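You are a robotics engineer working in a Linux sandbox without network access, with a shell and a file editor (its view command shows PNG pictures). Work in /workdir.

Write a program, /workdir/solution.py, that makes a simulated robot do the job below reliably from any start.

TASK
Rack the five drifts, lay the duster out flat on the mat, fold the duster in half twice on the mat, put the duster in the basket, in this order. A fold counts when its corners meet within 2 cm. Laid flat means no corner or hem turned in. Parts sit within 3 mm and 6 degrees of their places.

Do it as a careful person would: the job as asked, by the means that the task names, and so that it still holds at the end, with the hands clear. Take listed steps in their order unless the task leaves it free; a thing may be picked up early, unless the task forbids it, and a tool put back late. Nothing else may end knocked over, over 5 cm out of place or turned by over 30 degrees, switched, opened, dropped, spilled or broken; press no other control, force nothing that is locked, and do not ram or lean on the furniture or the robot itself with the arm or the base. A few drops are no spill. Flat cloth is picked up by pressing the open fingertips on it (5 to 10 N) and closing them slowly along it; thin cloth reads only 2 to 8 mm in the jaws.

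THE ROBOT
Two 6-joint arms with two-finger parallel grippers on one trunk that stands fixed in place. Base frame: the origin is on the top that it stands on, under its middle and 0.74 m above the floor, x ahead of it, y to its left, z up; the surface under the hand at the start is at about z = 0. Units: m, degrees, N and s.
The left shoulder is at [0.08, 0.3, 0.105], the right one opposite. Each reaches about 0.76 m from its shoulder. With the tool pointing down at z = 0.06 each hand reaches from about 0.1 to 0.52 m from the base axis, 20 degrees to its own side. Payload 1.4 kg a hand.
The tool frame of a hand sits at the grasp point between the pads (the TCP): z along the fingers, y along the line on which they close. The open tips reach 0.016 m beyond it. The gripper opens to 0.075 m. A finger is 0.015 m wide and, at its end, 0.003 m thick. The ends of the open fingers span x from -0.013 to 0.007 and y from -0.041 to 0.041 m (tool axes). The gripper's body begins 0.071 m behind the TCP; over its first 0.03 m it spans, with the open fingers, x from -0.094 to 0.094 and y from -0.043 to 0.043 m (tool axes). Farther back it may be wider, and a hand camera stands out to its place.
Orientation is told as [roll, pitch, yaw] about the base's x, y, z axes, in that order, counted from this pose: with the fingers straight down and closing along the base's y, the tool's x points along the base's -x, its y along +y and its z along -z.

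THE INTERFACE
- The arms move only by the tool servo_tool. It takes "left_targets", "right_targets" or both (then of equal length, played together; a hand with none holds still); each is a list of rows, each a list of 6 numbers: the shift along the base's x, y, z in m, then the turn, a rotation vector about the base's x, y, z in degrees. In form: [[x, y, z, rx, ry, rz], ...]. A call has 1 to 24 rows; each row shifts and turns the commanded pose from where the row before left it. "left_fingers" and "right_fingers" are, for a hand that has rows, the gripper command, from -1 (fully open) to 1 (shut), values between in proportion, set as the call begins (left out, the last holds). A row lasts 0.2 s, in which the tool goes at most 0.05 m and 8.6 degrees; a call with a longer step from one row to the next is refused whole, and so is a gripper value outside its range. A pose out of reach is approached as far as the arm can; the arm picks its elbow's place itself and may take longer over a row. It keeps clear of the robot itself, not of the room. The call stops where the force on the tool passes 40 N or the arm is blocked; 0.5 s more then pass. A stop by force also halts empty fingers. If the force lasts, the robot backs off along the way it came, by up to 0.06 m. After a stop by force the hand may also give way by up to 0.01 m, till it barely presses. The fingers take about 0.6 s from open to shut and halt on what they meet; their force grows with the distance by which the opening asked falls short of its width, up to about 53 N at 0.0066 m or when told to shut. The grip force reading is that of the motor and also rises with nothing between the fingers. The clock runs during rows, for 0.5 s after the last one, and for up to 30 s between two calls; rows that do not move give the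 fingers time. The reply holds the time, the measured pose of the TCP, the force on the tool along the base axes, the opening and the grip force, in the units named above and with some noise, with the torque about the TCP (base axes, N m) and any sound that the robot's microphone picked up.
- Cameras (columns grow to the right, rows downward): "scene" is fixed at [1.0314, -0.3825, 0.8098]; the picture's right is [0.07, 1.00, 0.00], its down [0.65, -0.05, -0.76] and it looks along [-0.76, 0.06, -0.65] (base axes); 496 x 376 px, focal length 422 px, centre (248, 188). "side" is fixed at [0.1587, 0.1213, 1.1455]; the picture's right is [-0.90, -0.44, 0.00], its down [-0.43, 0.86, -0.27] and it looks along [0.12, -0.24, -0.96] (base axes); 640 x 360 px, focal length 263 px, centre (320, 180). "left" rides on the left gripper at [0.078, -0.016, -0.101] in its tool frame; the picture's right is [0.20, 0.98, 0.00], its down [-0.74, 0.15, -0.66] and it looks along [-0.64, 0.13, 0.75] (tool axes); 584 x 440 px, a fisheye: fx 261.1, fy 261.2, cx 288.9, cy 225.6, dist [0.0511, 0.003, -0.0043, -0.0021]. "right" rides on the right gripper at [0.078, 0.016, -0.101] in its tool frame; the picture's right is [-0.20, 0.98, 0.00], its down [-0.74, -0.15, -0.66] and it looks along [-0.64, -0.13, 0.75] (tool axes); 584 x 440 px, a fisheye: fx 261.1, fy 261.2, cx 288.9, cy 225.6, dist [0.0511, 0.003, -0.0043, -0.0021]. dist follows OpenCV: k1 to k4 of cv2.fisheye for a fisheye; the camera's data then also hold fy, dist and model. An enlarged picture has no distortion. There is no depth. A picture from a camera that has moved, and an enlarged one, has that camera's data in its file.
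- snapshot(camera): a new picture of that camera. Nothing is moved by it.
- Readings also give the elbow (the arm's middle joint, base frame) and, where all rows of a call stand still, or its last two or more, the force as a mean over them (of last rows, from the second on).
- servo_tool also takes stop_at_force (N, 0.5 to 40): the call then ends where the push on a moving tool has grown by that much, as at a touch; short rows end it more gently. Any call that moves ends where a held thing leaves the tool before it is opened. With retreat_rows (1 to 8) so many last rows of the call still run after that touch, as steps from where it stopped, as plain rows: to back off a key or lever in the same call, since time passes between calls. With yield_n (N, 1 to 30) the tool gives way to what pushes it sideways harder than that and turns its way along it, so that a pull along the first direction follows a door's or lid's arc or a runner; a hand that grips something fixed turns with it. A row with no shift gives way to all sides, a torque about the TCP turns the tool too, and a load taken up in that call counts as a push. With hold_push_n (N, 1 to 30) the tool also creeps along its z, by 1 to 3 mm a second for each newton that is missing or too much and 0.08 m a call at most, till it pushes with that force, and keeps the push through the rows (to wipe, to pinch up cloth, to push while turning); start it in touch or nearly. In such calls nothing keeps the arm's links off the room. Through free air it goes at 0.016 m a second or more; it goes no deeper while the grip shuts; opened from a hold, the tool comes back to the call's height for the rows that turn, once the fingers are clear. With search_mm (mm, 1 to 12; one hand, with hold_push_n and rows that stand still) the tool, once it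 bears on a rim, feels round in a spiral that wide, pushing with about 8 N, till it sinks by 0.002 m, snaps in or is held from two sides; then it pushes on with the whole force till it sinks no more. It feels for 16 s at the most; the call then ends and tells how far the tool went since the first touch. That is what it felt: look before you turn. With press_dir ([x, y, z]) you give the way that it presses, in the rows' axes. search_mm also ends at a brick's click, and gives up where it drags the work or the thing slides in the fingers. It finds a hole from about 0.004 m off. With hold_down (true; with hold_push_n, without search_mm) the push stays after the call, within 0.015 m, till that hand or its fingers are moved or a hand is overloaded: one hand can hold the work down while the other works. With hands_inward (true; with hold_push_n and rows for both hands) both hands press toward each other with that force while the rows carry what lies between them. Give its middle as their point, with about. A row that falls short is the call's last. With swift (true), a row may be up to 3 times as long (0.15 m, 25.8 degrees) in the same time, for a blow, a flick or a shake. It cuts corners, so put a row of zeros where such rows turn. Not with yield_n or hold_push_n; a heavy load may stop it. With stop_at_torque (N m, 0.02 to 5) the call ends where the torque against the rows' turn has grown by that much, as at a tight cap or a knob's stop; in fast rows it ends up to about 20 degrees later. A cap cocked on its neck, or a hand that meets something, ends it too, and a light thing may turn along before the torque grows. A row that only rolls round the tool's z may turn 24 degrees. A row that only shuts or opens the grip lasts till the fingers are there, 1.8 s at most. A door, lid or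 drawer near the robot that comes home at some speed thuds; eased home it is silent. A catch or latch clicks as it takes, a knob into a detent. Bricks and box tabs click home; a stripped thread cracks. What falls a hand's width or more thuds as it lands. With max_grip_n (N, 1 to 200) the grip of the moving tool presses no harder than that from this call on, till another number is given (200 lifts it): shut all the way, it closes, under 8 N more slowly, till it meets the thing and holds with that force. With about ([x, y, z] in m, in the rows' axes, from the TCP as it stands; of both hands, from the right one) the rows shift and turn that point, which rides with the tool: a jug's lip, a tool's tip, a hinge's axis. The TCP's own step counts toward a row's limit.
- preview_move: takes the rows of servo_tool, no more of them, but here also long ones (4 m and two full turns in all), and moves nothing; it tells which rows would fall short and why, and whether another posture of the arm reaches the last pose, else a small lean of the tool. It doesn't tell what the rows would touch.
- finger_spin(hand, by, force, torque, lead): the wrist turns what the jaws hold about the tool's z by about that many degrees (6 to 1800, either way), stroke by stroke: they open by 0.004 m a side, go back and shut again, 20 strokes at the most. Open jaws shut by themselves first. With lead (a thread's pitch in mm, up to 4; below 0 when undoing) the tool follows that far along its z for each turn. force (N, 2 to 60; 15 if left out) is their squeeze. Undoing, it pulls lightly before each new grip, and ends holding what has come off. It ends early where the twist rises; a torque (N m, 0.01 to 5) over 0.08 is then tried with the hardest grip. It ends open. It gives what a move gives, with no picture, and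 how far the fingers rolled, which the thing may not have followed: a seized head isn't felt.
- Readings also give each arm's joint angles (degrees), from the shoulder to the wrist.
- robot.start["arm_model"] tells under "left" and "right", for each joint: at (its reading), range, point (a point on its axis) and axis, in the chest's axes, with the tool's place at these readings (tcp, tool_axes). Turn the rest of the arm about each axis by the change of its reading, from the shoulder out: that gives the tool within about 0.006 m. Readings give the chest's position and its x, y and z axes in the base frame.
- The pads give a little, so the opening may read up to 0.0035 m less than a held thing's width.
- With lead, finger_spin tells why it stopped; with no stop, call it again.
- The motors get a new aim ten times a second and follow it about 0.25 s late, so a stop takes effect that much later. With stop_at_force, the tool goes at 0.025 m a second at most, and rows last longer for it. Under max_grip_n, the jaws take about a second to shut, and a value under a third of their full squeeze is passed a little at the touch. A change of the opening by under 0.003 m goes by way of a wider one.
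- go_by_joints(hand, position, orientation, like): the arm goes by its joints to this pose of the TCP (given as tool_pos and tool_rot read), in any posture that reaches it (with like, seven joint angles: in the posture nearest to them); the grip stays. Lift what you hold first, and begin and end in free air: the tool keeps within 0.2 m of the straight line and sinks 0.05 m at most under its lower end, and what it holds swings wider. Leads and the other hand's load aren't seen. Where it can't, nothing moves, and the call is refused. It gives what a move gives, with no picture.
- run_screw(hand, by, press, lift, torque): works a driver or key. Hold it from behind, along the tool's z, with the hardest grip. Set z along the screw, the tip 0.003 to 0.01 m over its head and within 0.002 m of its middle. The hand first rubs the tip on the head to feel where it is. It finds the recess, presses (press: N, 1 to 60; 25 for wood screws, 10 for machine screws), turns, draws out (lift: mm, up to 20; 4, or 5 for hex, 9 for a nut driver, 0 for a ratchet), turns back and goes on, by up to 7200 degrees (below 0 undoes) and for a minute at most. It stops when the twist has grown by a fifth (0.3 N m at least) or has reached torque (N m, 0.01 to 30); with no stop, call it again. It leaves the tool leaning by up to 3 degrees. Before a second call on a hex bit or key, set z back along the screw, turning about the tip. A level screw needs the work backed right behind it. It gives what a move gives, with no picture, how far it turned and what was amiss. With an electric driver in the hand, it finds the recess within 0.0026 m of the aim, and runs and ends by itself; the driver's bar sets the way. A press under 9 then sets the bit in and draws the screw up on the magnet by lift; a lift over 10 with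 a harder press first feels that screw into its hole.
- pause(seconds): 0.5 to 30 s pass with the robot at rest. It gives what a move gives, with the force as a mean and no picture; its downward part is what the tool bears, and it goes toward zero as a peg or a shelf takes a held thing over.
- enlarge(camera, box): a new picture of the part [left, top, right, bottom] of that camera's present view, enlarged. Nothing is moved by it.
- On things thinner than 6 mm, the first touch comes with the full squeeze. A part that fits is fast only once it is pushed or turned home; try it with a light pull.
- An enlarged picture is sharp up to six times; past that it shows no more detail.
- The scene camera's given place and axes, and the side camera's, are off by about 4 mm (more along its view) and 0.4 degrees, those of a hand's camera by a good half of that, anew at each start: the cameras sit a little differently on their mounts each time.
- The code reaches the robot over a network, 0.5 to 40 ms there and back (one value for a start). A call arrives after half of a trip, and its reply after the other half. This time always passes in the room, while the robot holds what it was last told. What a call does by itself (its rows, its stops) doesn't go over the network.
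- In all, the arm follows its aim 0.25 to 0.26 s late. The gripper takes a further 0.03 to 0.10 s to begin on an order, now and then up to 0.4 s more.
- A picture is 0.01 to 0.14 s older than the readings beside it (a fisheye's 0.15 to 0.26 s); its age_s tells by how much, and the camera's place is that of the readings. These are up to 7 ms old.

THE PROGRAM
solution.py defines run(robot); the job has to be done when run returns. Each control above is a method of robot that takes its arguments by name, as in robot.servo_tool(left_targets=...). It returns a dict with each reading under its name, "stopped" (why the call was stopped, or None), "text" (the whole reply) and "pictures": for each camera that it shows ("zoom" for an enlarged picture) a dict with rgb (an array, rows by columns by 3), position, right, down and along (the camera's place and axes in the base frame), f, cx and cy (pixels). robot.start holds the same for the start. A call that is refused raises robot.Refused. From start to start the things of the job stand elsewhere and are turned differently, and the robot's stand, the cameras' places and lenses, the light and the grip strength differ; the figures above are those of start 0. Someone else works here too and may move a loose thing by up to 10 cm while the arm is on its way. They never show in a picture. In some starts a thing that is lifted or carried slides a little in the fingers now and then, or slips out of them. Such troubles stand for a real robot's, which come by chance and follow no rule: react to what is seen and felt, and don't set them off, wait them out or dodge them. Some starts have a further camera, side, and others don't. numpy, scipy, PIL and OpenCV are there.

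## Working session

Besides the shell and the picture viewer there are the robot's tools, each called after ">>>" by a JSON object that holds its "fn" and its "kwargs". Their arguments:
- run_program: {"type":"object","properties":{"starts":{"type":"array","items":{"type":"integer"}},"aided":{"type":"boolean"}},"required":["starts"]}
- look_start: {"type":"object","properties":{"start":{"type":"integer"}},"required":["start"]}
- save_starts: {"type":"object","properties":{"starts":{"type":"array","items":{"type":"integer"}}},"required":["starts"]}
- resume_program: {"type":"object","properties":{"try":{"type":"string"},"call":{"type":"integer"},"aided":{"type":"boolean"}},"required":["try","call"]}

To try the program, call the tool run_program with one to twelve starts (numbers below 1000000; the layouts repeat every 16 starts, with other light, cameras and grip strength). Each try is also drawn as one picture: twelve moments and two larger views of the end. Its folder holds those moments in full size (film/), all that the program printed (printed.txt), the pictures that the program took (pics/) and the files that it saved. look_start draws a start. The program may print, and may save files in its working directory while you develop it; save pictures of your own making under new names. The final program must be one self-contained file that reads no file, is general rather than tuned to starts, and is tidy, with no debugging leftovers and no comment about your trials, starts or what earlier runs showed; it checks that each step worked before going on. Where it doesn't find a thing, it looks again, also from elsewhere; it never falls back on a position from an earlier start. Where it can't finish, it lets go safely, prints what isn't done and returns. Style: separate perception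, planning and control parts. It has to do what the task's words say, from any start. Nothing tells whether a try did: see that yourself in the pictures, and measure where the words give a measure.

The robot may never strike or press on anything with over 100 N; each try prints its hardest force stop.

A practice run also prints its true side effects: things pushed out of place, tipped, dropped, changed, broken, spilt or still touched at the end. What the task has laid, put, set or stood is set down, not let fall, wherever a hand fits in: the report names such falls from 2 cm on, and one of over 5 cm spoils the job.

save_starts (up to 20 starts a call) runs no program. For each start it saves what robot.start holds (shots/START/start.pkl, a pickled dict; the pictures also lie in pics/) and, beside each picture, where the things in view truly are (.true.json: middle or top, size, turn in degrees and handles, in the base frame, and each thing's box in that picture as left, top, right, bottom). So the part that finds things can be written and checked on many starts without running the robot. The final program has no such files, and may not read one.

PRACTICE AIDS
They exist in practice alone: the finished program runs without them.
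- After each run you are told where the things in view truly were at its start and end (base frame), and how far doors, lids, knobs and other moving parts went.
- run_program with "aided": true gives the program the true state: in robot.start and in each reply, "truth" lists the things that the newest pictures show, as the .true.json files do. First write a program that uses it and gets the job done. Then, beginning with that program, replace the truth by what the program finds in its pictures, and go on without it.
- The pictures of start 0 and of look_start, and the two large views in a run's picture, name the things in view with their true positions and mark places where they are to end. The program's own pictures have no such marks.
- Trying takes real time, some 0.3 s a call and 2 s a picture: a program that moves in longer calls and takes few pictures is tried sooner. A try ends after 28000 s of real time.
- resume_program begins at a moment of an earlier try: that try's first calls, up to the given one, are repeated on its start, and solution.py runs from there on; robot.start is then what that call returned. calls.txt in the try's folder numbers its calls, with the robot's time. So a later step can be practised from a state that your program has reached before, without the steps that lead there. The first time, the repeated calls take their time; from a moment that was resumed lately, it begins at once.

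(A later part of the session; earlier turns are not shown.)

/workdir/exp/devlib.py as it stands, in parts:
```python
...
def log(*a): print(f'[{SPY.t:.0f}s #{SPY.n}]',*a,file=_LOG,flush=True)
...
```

>>> {"fn": "run_program", "kwargs": {"starts": [167,168,169,170,171,172,173,174,175,176,177,178], "aided": true}}

```text
start 167: the program ran to its end; ended at 720 s after 505 calls; force stops 1, the hardest at 40 N; side effects: none; picture: runs/155_start167/film.png
truly, at the start (base frame, m): red bearing drift middle [0.347, -0.56, 0.025], turned 130.0 degrees; purple bearing drift middle [0.372, -0.752, 0.025], turned -35.0 degrees; blue bearing drift middle [0.418, -0.669, 0.025], turned 62.0 degrees; green bearing drift middle [0.333, -0.615, 0.025], turned 160.0 degrees; orange bearing drift middle [0.417, -0.615, 0.025], turned -80.0 degrees; duster middle [0.264, -0.302, 0.027], its own corners [[0.213, -0.345, 0.004], [0.167, -0.27, 0.004], [0.298, -0.322, 0.059], [0.32, -0.386, 0.004]], 19% lying open; mat top [0.22, -0.3, 0.003], turned 90.0 degrees; cloth basket top [0.292, 0.094, 0.004], turned 69.0 degrees; basket middle [0.292, 0.094, 0.02], turned 69.0 degrees; clipboard middle [-0.105, -0.72, 0.009], turned 176.0 degrees
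truly, at the end (base frame, m): red bearing drift middle [0.227, -0.683, 0.033], turned 164.0 degrees; purple bearing drift middle [0.227, -0.635, 0.033], turned -38.0 degrees; blue bearing drift middle [0.227, -0.587, 0.033], turned 47.0 degrees; green bearing drift middle [0.175, -0.663, 0.033], turned 140.0 degrees; orange bearing drift middle [0.175, -0.607, 0.033], turned -104.0 degrees; duster middle [0.294, 0.112, 0.011], its own corners [[0.29, 0.044, 0.005], [0.334, 0.025, 0.011], [0.354, 0.022, 0.005], [0.364, 0.041, 0.005]], 25% lying open; mat top [0.22, -0.3, 0.003], turned 90.0 degrees; cloth basket top [0.292, 0.094, 0.004], turned 69.0 degrees; basket middle [0.292, 0.094, 0.02], turned 69.0 degrees
Done: the drifts are racked and the folded duster lies in the basket.
real 978 cpu 51

start 168: the program ran to its end; ended at 783 s after 536 calls; force stops 0; side effects: none; picture: runs/155_start168/film.png
truly, at the start (base frame, m): red bearing drift middle [0.335, -0.569, 0.025], turned -78.0 degrees; purple bearing drift middle [0.354, -0.695, 0.025], turned -18.0 degrees; blue bearing drift middle [0.277, -0.449, 0.028], turned -157.0 degrees; green bearing drift middle [0.41, -0.701, 0.025], turned 49.0 degrees; orange bearing drift middle [0.33, -0.614, 0.025], turned -172.0 degrees; duster middle [0.234, -0.252, 0.028], its own corners [[0.201, -0.309, 0.004], [0.139, -0.246, 0.004], [0.286, -0.221, 0.004], [0.314, -0.307, 0.004]], 20% lying open; mat top [0.22, -0.3, 0.003], turned 90.0 degrees; cloth basket top [0.259, 0.119, 0.004], turned 99.0 degrees; basket middle [0.259, 0.119, 0.02], turned 99.0 degrees; clipboard middle [-0.105, -0.72, 0.009], turned 176.0 degrees
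truly, at the end (base frame, m): red bearing drift middle [0.227, -0.683, 0.033], turned -173.0 degrees; purple bearing drift middle [0.227, -0.635, 0.033], turned -33.0 degrees; blue bearing drift middle [0.227, -0.587, 0.033], turned 172.0 degrees; green bearing drift middle [0.175, -0.663, 0.033], turned 28.0 degrees; orange bearing drift middle [0.175, -0.607, 0.033], turned 169.0 degrees; duster middle [0.254, 0.129, 0.009], its own corners [[0.334, 0.063, 0.005], [0.342, 0.083, 0.005], [0.335, 0.056, 0.008], [0.323, 0.053, 0.013]], 27% lying open; mat top [0.22, -0.3, 0.003], turned 90.0 degrees; cloth basket top [0.259, 0.119, 0.004], turned 99.0 degrees; basket middle [0.259, 0.119, 0.02], turned 99.0 degrees
Done: the drifts are racked and the folded duster lies in the basket.
real 1170 cpu 54

start 169: the program ran to its end; ended at 785 s after 619 calls; force stops 0; side effects: none; picture: runs/155_start169/film.png
truly, at the start (base frame, m): red bearing drift middle [0.321, -0.608, 0.025], turned 85.0 degrees; purple bearing drift middle [0.447, -0.515, 0.025], turned -67.0 degrees; blue bearing drift middle [0.366, -0.578, 0.025], turned 33.0 degrees; green bearing drift middle [0.379, -0.647, 0.025], turned 105.0 degrees; orange bearing drift middle [0.342, -0.735, 0.025], turned 169.0 degrees; duster middle [0.233, -0.328, 0.027], its own corners [[0.194, -0.378, 0.004], [0.131, -0.325, 0.004], [0.254, -0.334, 0.063], [0.293, -0.399, 0.008]], 20% lying open; mat top [0.22, -0.3, 0.003], turned 90.0 degrees; cloth basket top [0.21, 0.082, 0.004], turned 98.0 degrees; clipboard middle [-0.105, -0.72, 0.009], turned 176.0 degrees; basket middle [0.21, 0.082, 0.02], turned 98.0 degrees
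truly, at the end (base frame, m): red bearing drift middle [0.227, -0.683, 0.033], turned 144.0 degrees; purple bearing drift middle [0.227, -0.635, 0.033], turned -102.0 degrees; blue bearing drift middle [0.227, -0.587, 0.033], turned 15.0 degrees; green bearing drift middle [0.175, -0.663, 0.033], turned 82.0 degrees; orange bearing drift middle [0.175, -0.607, 0.033], turned 136.0 degrees; duster middle [0.221, 0.096, 0.011], its own corners [[0.315, 0.04, 0.005], [0.303, 0.051, 0.007], [0.308, 0.046, 0.005], [0.298, 0.026, 0.007]], 26% lying open; mat top [0.22, -0.3, 0.003], turned 90.0 degrees; cloth basket top [0.21, 0.082, 0.004], turned 98.0 degrees; basket middle [0.21, 0.082, 0.02], turned 98.0 degrees
Done: the drifts are racked and the folded duster lies in the basket.
real 973 cpu 58

start 170: the program ran to its end; ended at 702 s after 530 calls; force stops 0; side effects: none; picture: runs/155_start170/film.png
truly, at the start (base frame, m): red bearing drift middle [0.448, -0.59, 0.025], turned -13.0 degrees; purple bearing drift middle [0.331, -0.599, 0.025], turned 35.0 degrees; blue bearing drift middle [0.282, -0.725, 0.025], turned -172.0 degrees; green bearing drift middle [0.322, -0.54, 0.025], turned 99.0 degrees; orange bearing drift middle [0.421, -0.654, 0.025], turned 47.0 degrees; duster middle [0.21, -0.313, 0.023], its own corners [[0.149, -0.327, 0.005], [0.118, -0.255, 0.009], [0.226, -0.354, 0.048], [0.298, -0.379, 0.004]], 23% lying open; mat top [0.22, -0.3, 0.003], turned 90.0 degrees; cloth basket top [0.304, 0.116, 0.004], turned 77.0 degrees; basket middle [0.304, 0.116, 0.02], turned 77.0 degrees; clipboard middle [-0.105, -0.72, 0.009], turned 176.0 degrees
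truly, at the end (base frame, m): red bearing drift middle [0.227, -0.683, 0.033], turned -32.0 degrees; purple bearing drift middle [0.227, -0.635, 0.033], turned 21.0 degrees; blue bearing drift middle [0.227, -0.587, 0.033], turned -172.0 degrees; green bearing drift middle [0.175, -0.663, 0.033], turned 70.0 degrees; orange bearing drift middle [0.175, -0.607, 0.033], turned -9.0 degrees; duster middle [0.313, 0.116, 0.009], its own corners [[0.381, 0.038, 0.009], [0.374, 0.034, 0.009], [0.371, 0.024, 0.007], [0.382, 0.039, 0.007]], 26% lying open; mat top [0.22, -0.3, 0.003], turned 90.0 degrees; cloth basket top [0.304, 0.116, 0.004], turned 77.0 degrees; basket middle [0.304, 0.116, 0.02], turned 77.0 degrees
Done: the drifts are racked and the folded duster lies in the basket.
real 870 cpu 58

start 171: the program ran to its end; ended at 780 s after 578 calls; force stops 0; side effects: none; picture: runs/155_start171/film.png
truly, at the start (base frame, m): red bearing drift middle [0.42, -0.56, 0.025], turned -47.0 degrees; purple bearing drift middle [0.298, -0.74, 0.025], turned -6.0 degrees; blue bearing drift middle [0.316, -0.566, 0.025], turned -155.0 degrees; green bearing drift middle [0.371, -0.598, 0.025], turned 57.0 degrees; orange bearing drift middle [0.255, -0.798, 0.025], turned 53.0 degrees; duster middle [0.265, -0.317, 0.025], its own corners [[0.241, -0.38, 0.004], [0.163, -0.333, 0.006], [0.313, -0.314, 0.06], [0.337, -0.383, 0.004]], 21% lying open; mat top [0.22, -0.3, 0.003], turned 90.0 degrees; cloth basket top [0.289, 0.095, 0.004], turned 95.0 degrees; clipboard middle [-0.105, -0.72, 0.009], turned 176.0 degrees; basket middle [0.289, 0.095, 0.02], turned 95.0 degrees
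truly, at the end (base frame, m): red bearing drift middle [0.227, -0.683, 0.033], turned -78.0 degrees; purple bearing drift middle [0.227, -0.635, 0.033], turned -12.0 degrees; blue bearing drift middle [0.227, -0.587, 0.033], turned 130.0 degrees; green bearing drift middle [0.175, -0.663, 0.033], turned 31.0 degrees; orange bearing drift middle [0.175, -0.607, 0.033], turned 54.0 degrees; duster middle [0.291, 0.103, 0.009], its own corners [[0.376, 0.051, 0.005], [0.366, 0.036, 0.022], [0.38, 0.04, 0.005], [0.381, 0.059, 0.01]], 27% lying open; mat top [0.22, -0.3, 0.003], turned 90.0 degrees; cloth basket top [0.289, 0.095, 0.004], turned 95.0 degrees; basket middle [0.289, 0.095, 0.02], turned 95.0 degrees
Done: the drifts are racked and the folded duster lies in the basket.
real 1015 cpu 52

start 172: the program ran to its end; ended at 820 s after 575 calls; force stops 7, the hardest at 44 N; side effects: none; picture: runs/155_start172/film.png
truly, at the start (base frame, m): red bearing drift middle [0.376, -0.644, 0.025], turned -73.0 degrees; purple bearing drift middle [0.321, -0.573, 0.025], turned -1.0 degrees; blue bearing drift middle [0.424, -0.529, 0.025], turned 56.0 degrees; green bearing drift middle [0.321, -0.679, 0.025], turned -110.0 degrees; orange bearing drift middle [0.365, -0.491, 0.025], turned -39.0 degrees; duster middle [0.256, -0.183, 0.028], its own corners [[0.224, -0.23, 0.004], [0.162, -0.176, 0.007], [0.288, -0.205, 0.061], [0.322, -0.246, 0.004]], 18% lying open; mat top [0.22, -0.2, 0.003], turned 90.0 degrees; cloth basket top [0.308, 0.207, 0.004], turned 91.0 degrees; basket middle [0.308, 0.207, 0.02], turned 91.0 degrees; clipboard middle [-0.105, -0.62, 0.009], turned 176.0 degrees
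truly, at the end (base frame, m): red bearing drift middle [0.227, -0.583, 0.033], turned -81.0 degrees; purple bearing drift middle [0.228, -0.535, 0.033], turned -6.0 degrees; blue bearing drift middle [0.227, -0.487, 0.033], turned 42.0 degrees; green bearing drift middle [0.175, -0.563, 0.033], turned -124.0 degrees; orange bearing drift middle [0.195, -0.518, 0.041], turned -140.0 degrees; duster middle [0.296, -0.292, 0.004], its own corners [[0.141, -0.135, 0.006], [0.13, -0.441, 0.011], [0.444, -0.454, 0.002], [0.458, -0.138, 0.003]], 99% lying open; mat top [0.22, -0.2, 0.003], turned 90.0 degrees; cloth basket top [0.308, 0.207, 0.004], turned 91.0 degrees; clipboard middle [-0.105, -0.62, 0.009], turned 176.0 degrees; basket middle [0.308, 0.207, 0.02], turned 91.0 degrees
Not done: folding the duster and putting it in the basket (time).
real 983 cpu 69

start 173: the program ran to its end; ended at 804 s after 533 calls; force stops 0; side effects: none; picture: runs/155_start173/film.png
truly, at the start (base frame, m): red bearing drift middle [0.354, -0.624, 0.025], turned 160.0 degrees; purple bearing drift middle [0.26, -0.84, 0.025], turned 168.0 degrees; blue bearing drift middle [0.406, -0.551, 0.025], turned -128.0 degrees; green bearing drift middle [0.391, -0.76, 0.025], turned 11.0 degrees; orange bearing drift middle [0.344, -0.836, 0.025], turned -136.0 degrees; duster middle [0.3, -0.301, 0.023], its own corners [[0.257, -0.351, 0.004], [0.2, -0.288, 0.007], [0.382, -0.311, 0.004], [0.365, -0.356, 0.006]], 21% lying open; mat top [0.22, -0.3, 0.003], turned 90.0 degrees; cloth basket top [0.285, 0.118, 0.004], turned 52.0 degrees; basket middle [0.285, 0.118, 0.02], turned 52.0 degrees
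truly, at the end (base frame, m): red bearing drift middle [0.227, -0.683, 0.033], turned 147.0 degrees; purple bearing drift middle [0.227, -0.635, 0.033], turned 154.0 degrees; blue bearing drift middle [0.227, -0.587, 0.033], turned -148.0 degrees; green bearing drift middle [0.175, -0.663, 0.033], turned -9.0 degrees; orange bearing drift middle [0.175, -0.607, 0.033], turned -147.0 degrees; duster middle [0.294, -0.264, 0.015], its own corners [[0.207, -0.128, 0.014], [0.298, -0.362, 0.02], [0.32, -0.407, 0.004], [0.223, -0.121, 0.005]], 26% lying open; mat top [0.22, -0.3, 0.003], turned 90.0 degrees; cloth basket top [0.285, 0.118, 0.004], turned 52.0 degrees; basket middle [0.285, 0.118, 0.02], turned 52.0 degrees
Not done: folding the duster and putting it in the basket (time).
real 1085 cpu 53

start 174: the program ran to its end; ended at 646 s after 476 calls; force stops 1, the hardest at 41 N; side effects: none; picture: runs/155_start174/film.png
truly, at the start (base frame, m): red bearing drift middle [0.308, -0.616, 0.025], turned 38.0 degrees; purple bearing drift middle [0.416, -0.674, 0.025], turned -29.0 degrees; blue bearing drift middle [0.393, -0.52, 0.025], turned -152.0 degrees; green bearing drift middle [0.255, -0.71, 0.025], turned 17.0 degrees; orange bearing drift middle [0.345, -0.49, 0.025], turned 84.0 degrees; duster middle [0.292, -0.185, 0.027], its own corners [[0.247, -0.233, 0.004], [0.2, -0.158, 0.004], [0.343, -0.204, 0.055], [0.34, -0.279, 0.004]], 19% lying open; mat top [0.22, -0.2, 0.003], turned 90.0 degrees; cloth basket top [0.302, 0.218, 0.004], turned 92.0 degrees; basket middle [0.302, 0.218, 0.02], turned 92.0 degrees; clipboard middle [-0.105, -0.62, 0.009], turned 176.0 degrees
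truly, at the end (base frame, m): red bearing drift middle [0.227, -0.583, 0.033], turned 27.0 degrees; purple bearing drift middle [0.227, -0.535, 0.033], turned -35.0 degrees; blue bearing drift middle [0.227, -0.487, 0.033], turned -172.0 degrees; green bearing drift middle [0.175, -0.563, 0.033], turned 11.0 degrees; orange bearing drift middle [0.188, -0.536, 0.035], turned 66.0 degrees; duster middle [0.309, 0.225, 0.01], its own corners [[0.377, 0.145, 0.005], [0.388, 0.162, 0.008], [0.385, 0.142, 0.011], [0.372, 0.157, 0.013]], 26% lying open; mat top [0.22, -0.2, 0.003], turned 90.0 degrees; cloth basket top [0.302, 0.218, 0.004], turned 92.0 degrees; basket middle [0.302, 0.218, 0.02], turned 92.0 degrees
Done: the drifts are racked and the folded duster lies in the basket.
real 876 cpu 48

start 175: the program ran to its end; ended at 806 s after 566 calls; force stops 0; side effects: none; picture: runs/155_start175/film.png
truly, at the start (base frame, m): red bearing drift middle [0.397, -0.666, 0.025], turned 101.0 degrees; purple bearing drift middle [0.378, -0.489, 0.025], turned 42.0 degrees; blue bearing drift middle [0.294, -0.614, 0.025], turned -58.0 degrees; green bearing drift middle [0.365, -0.537, 0.025], turned -135.0 degrees; orange bearing drift middle [0.309, -0.472, 0.025], turned -15.0 degrees; duster middle [0.257, -0.18, 0.025], its own corners [[0.209, -0.22, 0.004], [0.164, -0.146, 0.008], [0.278, -0.186, 0.063], [0.264, -0.273, 0.004]], 20% lying open; mat top [0.22, -0.2, 0.003], turned 90.0 degrees; cloth basket top [0.25, 0.217, 0.004], turned 89.0 degrees; basket middle [0.25, 0.217, 0.02], turned 89.0 degrees; clipboard middle [-0.105, -0.62, 0.009], turned 176.0 degrees
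truly, at the end (base frame, m): red bearing drift middle [0.227, -0.583, 0.033], turned 87.0 degrees; purple bearing drift middle [0.227, -0.535, 0.033], turned 7.0 degrees; blue bearing drift middle [0.227, -0.487, 0.033], turned -59.0 degrees; green bearing drift middle [0.175, -0.563, 0.033], turned -160.0 degrees; orange bearing drift middle [0.175, -0.507, 0.033], turned -35.0 degrees; duster middle [0.281, -0.293, 0.005], its own corners [[0.429, -0.457, 0.005], [0.116, -0.433, 0.005], [0.123, -0.134, 0.004], [0.439, -0.142, 0.001]], 95% lying open; mat top [0.22, -0.2, 0.003], turned 90.0 degrees; cloth basket top [0.25, 0.217, 0.004], turned 89.0 degrees; clipboard middle [-0.105, -0.62, 0.009], turned 176.0 degrees; basket middle [0.25, 0.217, 0.02], turned 89.0 degrees
Not done: folding the duster and putting it in the basket (time).
real 995 cpu 57

start 176: the program ran to its end; ended at 570 s after 404 calls; force stops 0; side effects: none; picture: runs/155_start176/film.png
truly, at the start (base frame, m): red bearing drift middle [0.374, -0.584, 0.025], turned 97.0 degrees; purple bearing drift middle [0.332, -0.723, 0.025], turned -88.0 degrees; blue bearing drift middle [0.398, -0.682, 0.025], turned 71.0 degrees; green bearing drift middle [0.266, -0.802, 0.025], turned 97.0 degrees; orange bearing drift middle [0.333, -0.641, 0.025], turned 67.0 degrees; duster middle [0.264, -0.317, 0.024], its own corners [[0.204, -0.342, 0.004], [0.159, -0.279, 0.004], [0.282, -0.331, 0.051], [0.293, -0.395, 0.004]], 20% lying open; mat top [0.22, -0.3, 0.003], turned 90.0 degrees; cloth basket top [0.241, 0.1, 0.004], turned 77.0 degrees; clipboard middle [-0.105, -0.72, 0.009], turned 176.0 degrees; basket middle [0.241, 0.1, 0.02], turned 77.0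 degrees
truly, at the end (base frame, m): red bearing drift middle [0.227, -0.683, 0.033], turned 127.0 degrees; purple bearing drift middle [0.227, -0.635, 0.033], turned -94.0 degrees; blue bearing drift middle [0.227, -0.587, 0.033], turned 62.0 degrees; green bearing drift middle [0.175, -0.663, 0.033], turned 92.0 degrees; orange bearing drift middle [0.175, -0.607, 0.033], turned 48.0 degrees; duster middle [0.25, 0.116, 0.009], its own corners [[0.336, 0.051, 0.009], [0.333, 0.051, 0.007], [0.323, 0.044, 0.005], [0.32, 0.048, 0.01]], 25% lying open; mat top [0.22, -0.3, 0.003], turned 90.0 degrees; cloth basket top [0.241, 0.1, 0.004], turned 77.0 degrees; basket middle [0.241, 0.1, 0.02], turned 77.0 degrees
Done: the drifts are racked and the folded duster lies in the basket.
real 730 cpu 40

start 177: the program ran to its end; ended at 664 s after 500 calls; force stops 0; side effects: none; picture: runs/155_start177/film.png
truly, at the start (base frame, m): red bearing drift middle [0.152, -0.767, 0.025], turned -18.0 degrees; purple bearing drift middle [0.293, -0.684, 0.025], turned -36.0 degrees; blue bearing drift middle [0.386, -0.652, 0.025], turned -118.0 degrees; green bearing drift middle [0.416, -0.795, 0.025], turned 64.0 degrees; orange bearing drift middle [0.275, -0.807, 0.025], turned 154.0 degrees; duster middle [0.312, -0.309, 0.023], its own corners [[0.254, -0.363, 0.004], [0.213, -0.281, 0.007], [0.404, -0.32, 0.004], [0.34, -0.403, 0.004]], 23% lying open; mat top [0.22, -0.3, 0.003], turned 90.0 degrees; cloth basket top [0.254, 0.107, 0.004], turned 85.0 degrees; basket middle [0.254, 0.107, 0.02], turned 85.0 degrees
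truly, at the end (base frame, m): red bearing drift middle [0.227, -0.683, 0.033], turned -3.0 degrees; purple bearing drift middle [0.227, -0.635, 0.033], turned -41.0 degrees; blue bearing drift middle [0.227, -0.587, 0.033], turned -128.0 degrees; green bearing drift middle [0.175, -0.663, 0.033], turned 32.0 degrees; orange bearing drift middle [0.175, -0.607, 0.033], turned 155.0 degrees; duster middle [0.255, 0.111, 0.012], its own corners [[0.333, 0.046, 0.005], [0.329, 0.038, 0.014], [0.34, 0.045, 0.008], [0.348, 0.067, 0.005]], 26% lying open; mat top [0.22, -0.3, 0.003], turned 90.0 degrees; cloth basket top [0.254, 0.107, 0.004], turned 85.0 degrees; basket middle [0.254, 0.107, 0.02], turned 85.0 degrees
Done: the drifts are racked and the folded duster lies in the basket.
real 892 cpu 50

start 178: the program ran to its end; ended at 832 s after 580 calls; force stops 0; side effects: none; picture: runs/155_start178/film.png
truly, at the start (base frame, m): red bearing drift middle [0.355, -0.641, 0.025], turned 169.0 degrees; purple bearing drift middle [0.279, -0.804, 0.025], turned -100.0 degrees; blue bearing drift middle [0.417, -0.64, 0.025], turned -56.0 degrees; green bearing drift middle [0.401, -0.736, 0.025], turned -115.0 degrees; orange bearing drift middle [0.352, -0.593, 0.025], turned -52.0 degrees; duster middle [0.257, -0.333, 0.027], its own corners [[0.227, -0.379, 0.005], [0.162, -0.323, 0.005], [0.284, -0.336, 0.065], [0.33, -0.383, 0.004]], 20% lying open; mat top [0.22, -0.3, 0.003], turned 90.0 degrees; cloth basket top [0.294, 0.088, 0.004], turned 102.0 degrees; basket middle [0.294, 0.088, 0.02], turned 102.0 degrees; clipboard middle [-0.105, -0.72, 0.009], turned 176.0 degrees
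truly, at the end (base frame, m): red bearing drift middle [0.227, -0.683, 0.033], turned 154.0 degrees; purple bearing drift middle [0.227, -0.635, 0.033], turned -95.0 degrees; blue bearing drift middle [0.227, -0.587, 0.033], turned -76.0 degrees; green bearing drift middle [0.175, -0.663, 0.033], turned -136.0 degrees; orange bearing drift middle [0.175, -0.607, 0.033], turned -61.0 degrees; duster middle [0.405, -0.229, -0.015], its own corners [[0.258, -0.091, 0.01], [0.289, -0.386, 0.004], [0.476, -0.376, -0.108], [0.477, -0.075, -0.097]], 64% lying open; mat top [0.22, -0.3, 0.003], turned 90.0 degrees; cloth basket top [0.294, 0.088, 0.004], turned 102.0 degrees; basket middle [0.294, 0.088, 0.02], turned 102.0 degrees
Not done: folding the duster and putting it in the basket (time).
real 1139 cpu 58
```

```bash
cd /workdir; cat > rs <<'E'
#!/bin/bash
# ./rs NNN : compact story of a batch
cd /workdir
for r in runs/$1_start${2:-*}; do echo "== $r"; grep -E "REL|SAY (The|Not|A d|Done)|Trace|Error|STOPPED|MOVED|STROKED" $r/log.txt | sed -E 's/^\[([0-9]+)s #([0-9]+)\] +/#\2 /; s/REL //; s/ AC-BD \S+//; s/MOVED (\w+).*/\1/; s/STROKED.*/back/; s/STOPPED:.*/STOP/; s/SAY (The duster: )?//; s/ A \[[^]]*\]//; s/ D-A \[[^]]*\]//' | cut -c1-150 | awk '{ if (NF<=2) printf "%s ", $2; else printf "\n%s\n", $0 }' | grep -v '^$'; done
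E
chmod +x rs; ./rs 155
```

```text
== runs/155_start167
STOP tip tip diagonal edge back hem back hem back 
#360 flat 0321 B-A [316,-6,-3] D-C [-306,12,-11] z [7,4,15,4] max 441
fold 
#400 half 0321 B-A [4,-3,0] D-C [-2,5,-12] z [4,4,26,14] max 312
#414 eased 13 0321 B-A [-8,7,0] D-C [0,-6,-10] z [4,4,24,14] max 314
#426 laid [  5. -12.] B [-10,10,0] C [5,-11,0] D [14,-32,2] D-C [9,-21,2] max 48
#436 laid [-5.  9.] B [-10,10,0] C [-1,11,0] D [5,-10,7] D-C [7,-22,7] max 26
#447 laid [-3. 10.] B [-10,10,0] C [1,10,0] D [5,-10,6] D-C [5,-20,6] max 26
#462 mat m [0. 9.] s [167. 168.] B [-11,9,0] C [2,10,0] D [7,-10,5] D-C [4,-20,5] max 27
#477 scooped 0.0059 B [-15,6,1] C [1,5,0] D [4,-17,6] D-C [2,-22,6] max 30
#489 basket m [ 2. 13.] s [164. 167.] B [-18,74,0] C [4,71,0] D [5,49,5] D-C [1,-22,5] max 76
#505 basket m [ 1. 11.] s [165. 165.] B [-17,72,0] C [4,68,0] D [6,48,6] D-C [3,-20,6] max 74
#505 Done: the drifts are racked and the folded duster lies in the basket.
== runs/155_start168
tip diagonal edge 
#208 too little of it lies on the table.
tip tip tip tip tip diagonal edge back 
#407 flat 0123 B-A [312,14,-2] D-C [-315,-12,-4] z [6,4,8,4] max 444
fold 
#428 half 0123 B-A [-2,-2,2] D-C [-2,-2,-1] z [4,6,12,11] max 314
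#443 eased 12 0123 B-A [-17,9,0] D-C [-3,-13,-2] z [4,4,14,12] max 322
#455 laid [ 7. -6.] B [-18,10,0] C [-1,-2,6] D [13,-23,7] D-C [14,-21,1] max 46
#466 laid [-5. 10.] B [-20,11,0] C [-1,3,8] D [5,-10,12] D-C [6,-13,4] max 35
#478 laid [-2.  8.] B [-20,11,0] C [0,4,9] D [6,-11,12] D-C [6,-15,3] max 36
#491 mat m [ 0. 15.] s [171. 172.] B [-17,12,0] C [1,4,3] D [8,-10,8] D-C [7,-14,5] max 33
STOP 
#507 mat m [0. 8.] s [168. 168.] B [-16,11,0] C [4,3,5] D [7,-7,8] D-C [4,-10,3] max 30
#524 scooped 0.0037 B [-14,6,0] C [12,-4,2] D [14,-15,7] D-C [2,-11,5] max 36
#536 basket m [0. 8.] s [167. 168.] B [-20,8,0] C [7,1,3] D [10,-11,8] D-C [3,-12,5] max 36
#536 Done: the drifts are racked and the folded duster lies in the basket.
== runs/155_start169
#241 The orange drift: it would not go into its tube.
tip tip diagonal edge back hem back 
#455 flat 2103 B-A [317,23,0] D-C [-316,-22,-5] z [4,4,9,4] max 449
fold 
#478 half 2103 B-A [2,0,1] D-C [0,0,-4] z [4,5,12,8] max 317
#496 eased 8 2103 B-A [-2,4,0] D-C [0,-5,-4] z [4,4,13,9] max 320
#507 laid [16. -6.] B [-3,5,1] C [-1,-14,2] D [14,-14,6] D-C [15,0,4] max 26
#518 laid [-1.  3.] B [-3,6,0] C [-8,18,0] D [6,-4,2] D-C [14,-22,2] max 26
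#531 mat m [ 0. 20.] s [164. 170.] B [-3,6,0] C [-8,18,0] D [6,-4,2] D-C [14,-22,2] max 26
#546 mat m [ 0. 14.] s [160. 168.] B [-4,7,0] C [-11,23,0] D [0,5,0] D-C [11,-18,0] max 25
#560 mat m [ 0. 10.] s [161. 166.] B [-7,9,0] C [-10,23,2] D [0,6,0] D-C [10,-17,-2] max 25
#576 scooped 0.0042 B [-3,6,0] C [5,19,0] D [14,-2,1] D-C [9,-21,1] max 23
#588 basket m [ 0. 22.] s [167. 173.] B [-6,-3,2] C [11,7,0] D [22,-13,0] D-C [11,-21,0] max 30
#603 basket m [ 0. 12.] s [167. 171.] B [-5,-4,2] C [6,7,2] D [18,-11,1] D-C [12,-18,-1] max 24
#619 basket m [ 0. 13.] s [166. 172.] B [-6,-4,2] C [7,6,0] D [19,-12,2] D-C [12,-18,2] max 25
#619 Done: the drifts are racked and the folded duster lies in the basket.
== runs/155_start170
STOP 
#45 The green drift: it did not get to the rack.
#171 The green drift: it is not where it was.
tip diagonal edge back back back hem back 
#401 flat 2301 B-A [316,12,0] D-C [-317,-13,1] z [4,4,3,4] max 447
fold 
#446 half 2301 B-A [0,-3,2] D-C [2,2,-1] z [5,7,5,4] max 317
#461 eased 9 2301 B-A [-7,5,0] D-C [0,-3,-2] z [5,5,6,4] max 319
#473 laid [-1.  0.] B [-8,6,2] C [-4,4,6] D [8,-9,1] D-C [12,-13,-5] max 22
#486 mat m [ 0. 15.] s [165. 170.] B [-8,5,2] C [-4,4,6] D [9,-8,1] D-C [13,-12,-5] max 22
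#502 mat m [ 0. 10.] s [165. 167.] B [-8,6,2] C [-3,3,4] D [5,-4,1] D-C [8,-7,-3] max 16
#518 scooped 0.0038 B [-8,5,2] C [-5,2,5] D [-2,-4,5] D-C [3,-6,0] max 11
#530 basket m [5. 6.] s [163. 163.] B [-16,9,0] C [-15,8,2] D [-10,2,2] D-C [5,-6,0] max 19
#530 Done: the drifts are racked and the folded duster lies in the basket.
== runs/155_start171
#61 The blue drift: it would not go into its tube.
tip tip diagonal edge tip diagonal edge back 
#408 flat 0321 B-A [313,18,6] D-C [-314,-17,12] z [6,12,3,15] max 444
fold 
#462 half 0321 B-A [0,-2,10] D-C [1,-3,-8] z [4,14,12,4] max 316
#476 eased 13 0321 B-A [-11,7,10] D-C [1,-14,-10] z [4,14,14,4] max 324
#489 laid [ 6. -5.] B [-10,10,5] C [2,1,1] D [13,-17,16] D-C [11,-18,15] max 37
#504 mat m [ 1. 19.] s [171. 177.] B [-11,9,5] C [2,0,1] D [15,-15,16] D-C [13,-15,15] max 37
#519 mat m [ 0. 13.] s [168. 174.] B [-10,8,7] C [-3,5,6] D [13,-10,19] D-C [16,-15,13] max 31
#534 mat m [0. 9.] s [166. 174.] B [-10,8,5] C [-5,7,6] D [11,-7,19] D-C [15,-14,13] max 29
#550 scooped 0.0041 B [-3,5,5] C [16,-4,0] D [25,-21,17] D-C [8,-17,17] max 40
#562 basket m [ 2. 13.] s [167. 171.] B [-10,9,5] C [13,3,0] D [16,-12,16] D-C [3,-15,16] max 35
#578 basket m [ 0. 10.] s [166. 169.] B [-8,6,5] C [11,3,0] D [14,-11,17] D-C [3,-14,17] max 30
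#578 Done: the drifts are racked and the folded duster lies in the basket.
== runs/155_start172
tip tip tip diagonal edge back back hem STOP 
#334 the hand did not get down to it.
hem STOP 
#353 the hand did not get down to it.
diagonal edge back hem STOP 
#442 the hand did not get down to it.
hem STOP 
#457 the hand did not get down to it.
hem STOP 
#472 the hand did not get down to it.
hem STOP 
#487 the hand did not get down to it.
hem STOP 
#502 the hand did not get down to it.
diagonal edge back 
#575 Not done: folding the duster and putting it in the basket (time).
== runs/155_start173
STOP 
#115 The orange drift: it did not get to the rack.
tip tip diagonal edge back hem back 
#321 flat 2103 B-A [314,0,-3] D-C [-315,2,2] z [7,4,7,9] max 445
fold 
#345 half 2103 B-A [1,-4,2] D-C [1,2,-4] z [4,6,8,4] max 319
#360 eased 10 2103 B-A [-9,5,2] D-C [0,-9,-7] z [4,6,12,5] max 322
#373 laid [2. 8.] B [-9,7,1] C [-5,17,0] D [10,-2,3] D-C [15,-19,3] max 24
#387 mat m [ 0. 15.] s [175. 176.] B [-9,7,1] C [-6,17,0] D [11,-1,5] D-C [17,-17,5] max 25
STOP 
#401 mat m [ 0. 12.] s [173. 174.] B [-9,6,3] C [-7,16,0] D [10,2,11] D-C [17,-14,11] max 25
#417 mat m [ 0. 14.] s [173. 175.] B [-7,5,3] C [-1,17,0] D [18,1,9] D-C [19,-16,9] max 26
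#417 its corners do not meet.
tip tip tip tip tip 
#533 Not done: folding the duster and putting it in the basket (time).
== runs/155_start174
tip diagonal edge back hem STOP 
#237 the hand did not get down to it.
hem back 
#305 flat 0123 B-A [316,11,2] D-C [-317,-9,-2] z [4,6,3,1] max 448
fold 
#334 half 0123 B-A [-1,-1,3] D-C [0,0,-2] z [4,7,9,7] max 318
#347 eased 13 0123 B-A [-15,12,-1] D-C [-3,-14,3] z [5,4,8,11] max 329
#360 laid [ 3. -9.] B [-16,13,0] C [5,-7,1] D [14,-22,0] D-C [9,-15,-1] max 46
#371 laid [-4. 14.] B [-16,13,0] C [-6,15,1] D [6,1,0] D-C [12,-14,-1] max 25
#381 laid [-6. 13.] B [-16,13,0] C [-10,13,3] D [3,-3,0] D-C [13,-16,-3] max 25
#394 mat m [ 0. 13.] s [168. 171.] B [-16,13,0] C [-10,13,3] D [5,-4,0] D-C [15,-17,-3] max 27
#410 mat m [ 0. 10.] s [167. 176.] B [-17,14,1] C [-10,13,16] D [1,2,1] D-C [11,-11,-15] max 23
#427 scooped 0.0038 B [-17,14,0] C [5,10,3] D [0,-10,3] D-C [-5,-20,0] max 30
#447 basket m [ 5. 15.] s [163. 169.] B [-18,11,0] C [2,9,2] D [-11,-8,4] D-C [-12,-17,2] max 21
#462 basket m [ 5. 12.] s [161. 171.] B [-17,9,3] C [3,7,10] D [-11,-7,10] D-C [-14,-14,0] max 21
#476 basket m [ 5. 11.] s [161. 170.] B [-17,10,3] C [3,8,6] D [-12,-6,8] D-C [-14,-14,2] max 20
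#476 Done: the drifts are racked and the folded duster lies in the basket.
== runs/155_start175
STOP 
#126 The red drift: it did not get to the rack.
tip tip tip diagonal edge back hem 
#326 the fingers missed it.
hem STOP 
#357 the fingers missed it.
hem 
#387 the fingers missed it.
diagonal edge 
#437 the fingers missed it.
back hem back back back 
#566 Not done: folding the duster and putting it in the basket (time).
== runs/155_start176
tip tip diagonal edge back 
#252 flat 2103 B-A [317,6,5] D-C [-317,4,-2] z [4,9,6,4] max 448
fold 
#282 half 2103 B-A [0,1,9] D-C [-1,-5,-3] z [4,13,8,5] max 320
#300 eased 6 2103 B-A [-7,6,11] D-C [-1,-12,-1] z [4,15,9,8] max 325
#312 laid [ 6. -7.] B [-7,8,6] C [0,-1,3] D [13,-15,8] D-C [13,-14,5] max 31
#322 laid [-2.  7.] B [-7,9,2] C [-6,13,4] D [5,-2,6] D-C [11,-15,2] max 19
#336 mat m [ 0. 16.] s [168. 172.] B [-7,9,2] C [-6,12,3] D [6,-2,5] D-C [12,-14,2] max 19
#350 mat m [ 0. 10.] s [164. 170.] B [-7,10,2] C [-7,15,4] D [0,3,4] D-C [7,-12,0] max 17
#366 scooped 0.0042 B [-4,10,2] C [2,10,3] D [4,-5,5] D-C [2,-15,2] max 17
#390 basket m [ 2. 16.] s [164. 172.] B [-10,14,4] C [-7,14,5] D [-2,-2,6] D-C [5,-17,1] max 18
#404 basket m [0. 9.] s [164. 169.] B [-7,10,2] C [-7,13,4] D [-4,-3,5] D-C [3,-16,1] max 16
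#404 Done: the drifts are racked and the folded duster lies in the basket.
== runs/155_start177
#137 The green drift: the fingers missed it.
tip tip diagonal edge back hem back 
#337 flat 0321 B-A [315,16,-3] D-C [-315,-13,0] z [7,4,6,6] max 448
fold 
#381 half 0321 B-A [2,-2,5] D-C [-1,1,-4] z [4,9,8,4] max 316
#394 eased 14 0321 B-A [-20,18,0] D-C [0,-21,-5] z [4,4,9,4] max 331
#405 laid [  5. -10.] B [-21,18,0] C [8,-5,1] D [21,-23,7] D-C [13,-18,6] max 59
#415 laid [-4. 10.] B [-20,18,0] C [2,11,1] D [12,-5,8] D-C [10,-16,7] max 40
#425 laid [3. 7.] B [-20,18,0] C [5,6,1] D [15,-10,8] D-C [10,-16,7] max 46
#439 mat m [ 0. 15.] s [174. 180.] B [-22,17,0] C [5,6,1] D [16,-9,8] D-C [12,-15,7] max 47
#455 mat m [ 0. 12.] s [171. 179.] B [-18,17,0] C [5,8,2] D [15,-6,7] D-C [10,-14,5] max 41
STOP 
#472 mat m [0. 8.] s [170. 174.] B [-17,17,0] C [5,9,1] D [13,-2,8] D-C [8,-11,7] max 36
#488 scooped 0.004 B [-12,17,0] C [13,6,0] D [18,-6,5] D-C [5,-12,5] max 38
#500 basket m [ 0. 11.] s [168. 171.] B [-20,16,0] C [1,7,3] D [8,-5,9] D-C [6,-11,6] max 36
#500 Done: the drifts are racked and the folded duster lies in the basket.
== runs/155_start178
tip tip diagonal edge back 
#278 flat 0321 B-A [316,16,0] D-C [-301,3,-3] z [4,4,7,4] max 443
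fold 
#305 half 0321 B-A [2,-6,1] D-C [-13,17,-8] z [4,5,14,6] max 321
#321 eased 14 0321 B-A [-7,5,0] D-C [-8,-3,3] z [4,4,11,14] max 313
#332 laid [  1. -11.] B [-7,7,0] C [5,-6,1] D [6,-33,2] D-C [2,-27,1] max 42
#343 laid [0. 2.] B [-7,7,0] C [2,13,0] D [7,-17,2] D-C [4,-30,2] max 30
#356 mat m [ 1. 16.] s [170. 180.] B [-8,5,0] C [3,12,0] D [13,-16,0] D-C [10,-28,0] max 30
STOP 
#372 mat m [ 0. 10.] s [169. 179.] B [-7,6,0] C [7,13,1] D [13,-9,2] D-C [6,-22,1] max 25
#372 its corners do not meet.
tip tip tip tip diagonal tip tip diagonal edge 
#580 Not done: folding the duster and putting it in the basket (time).
```

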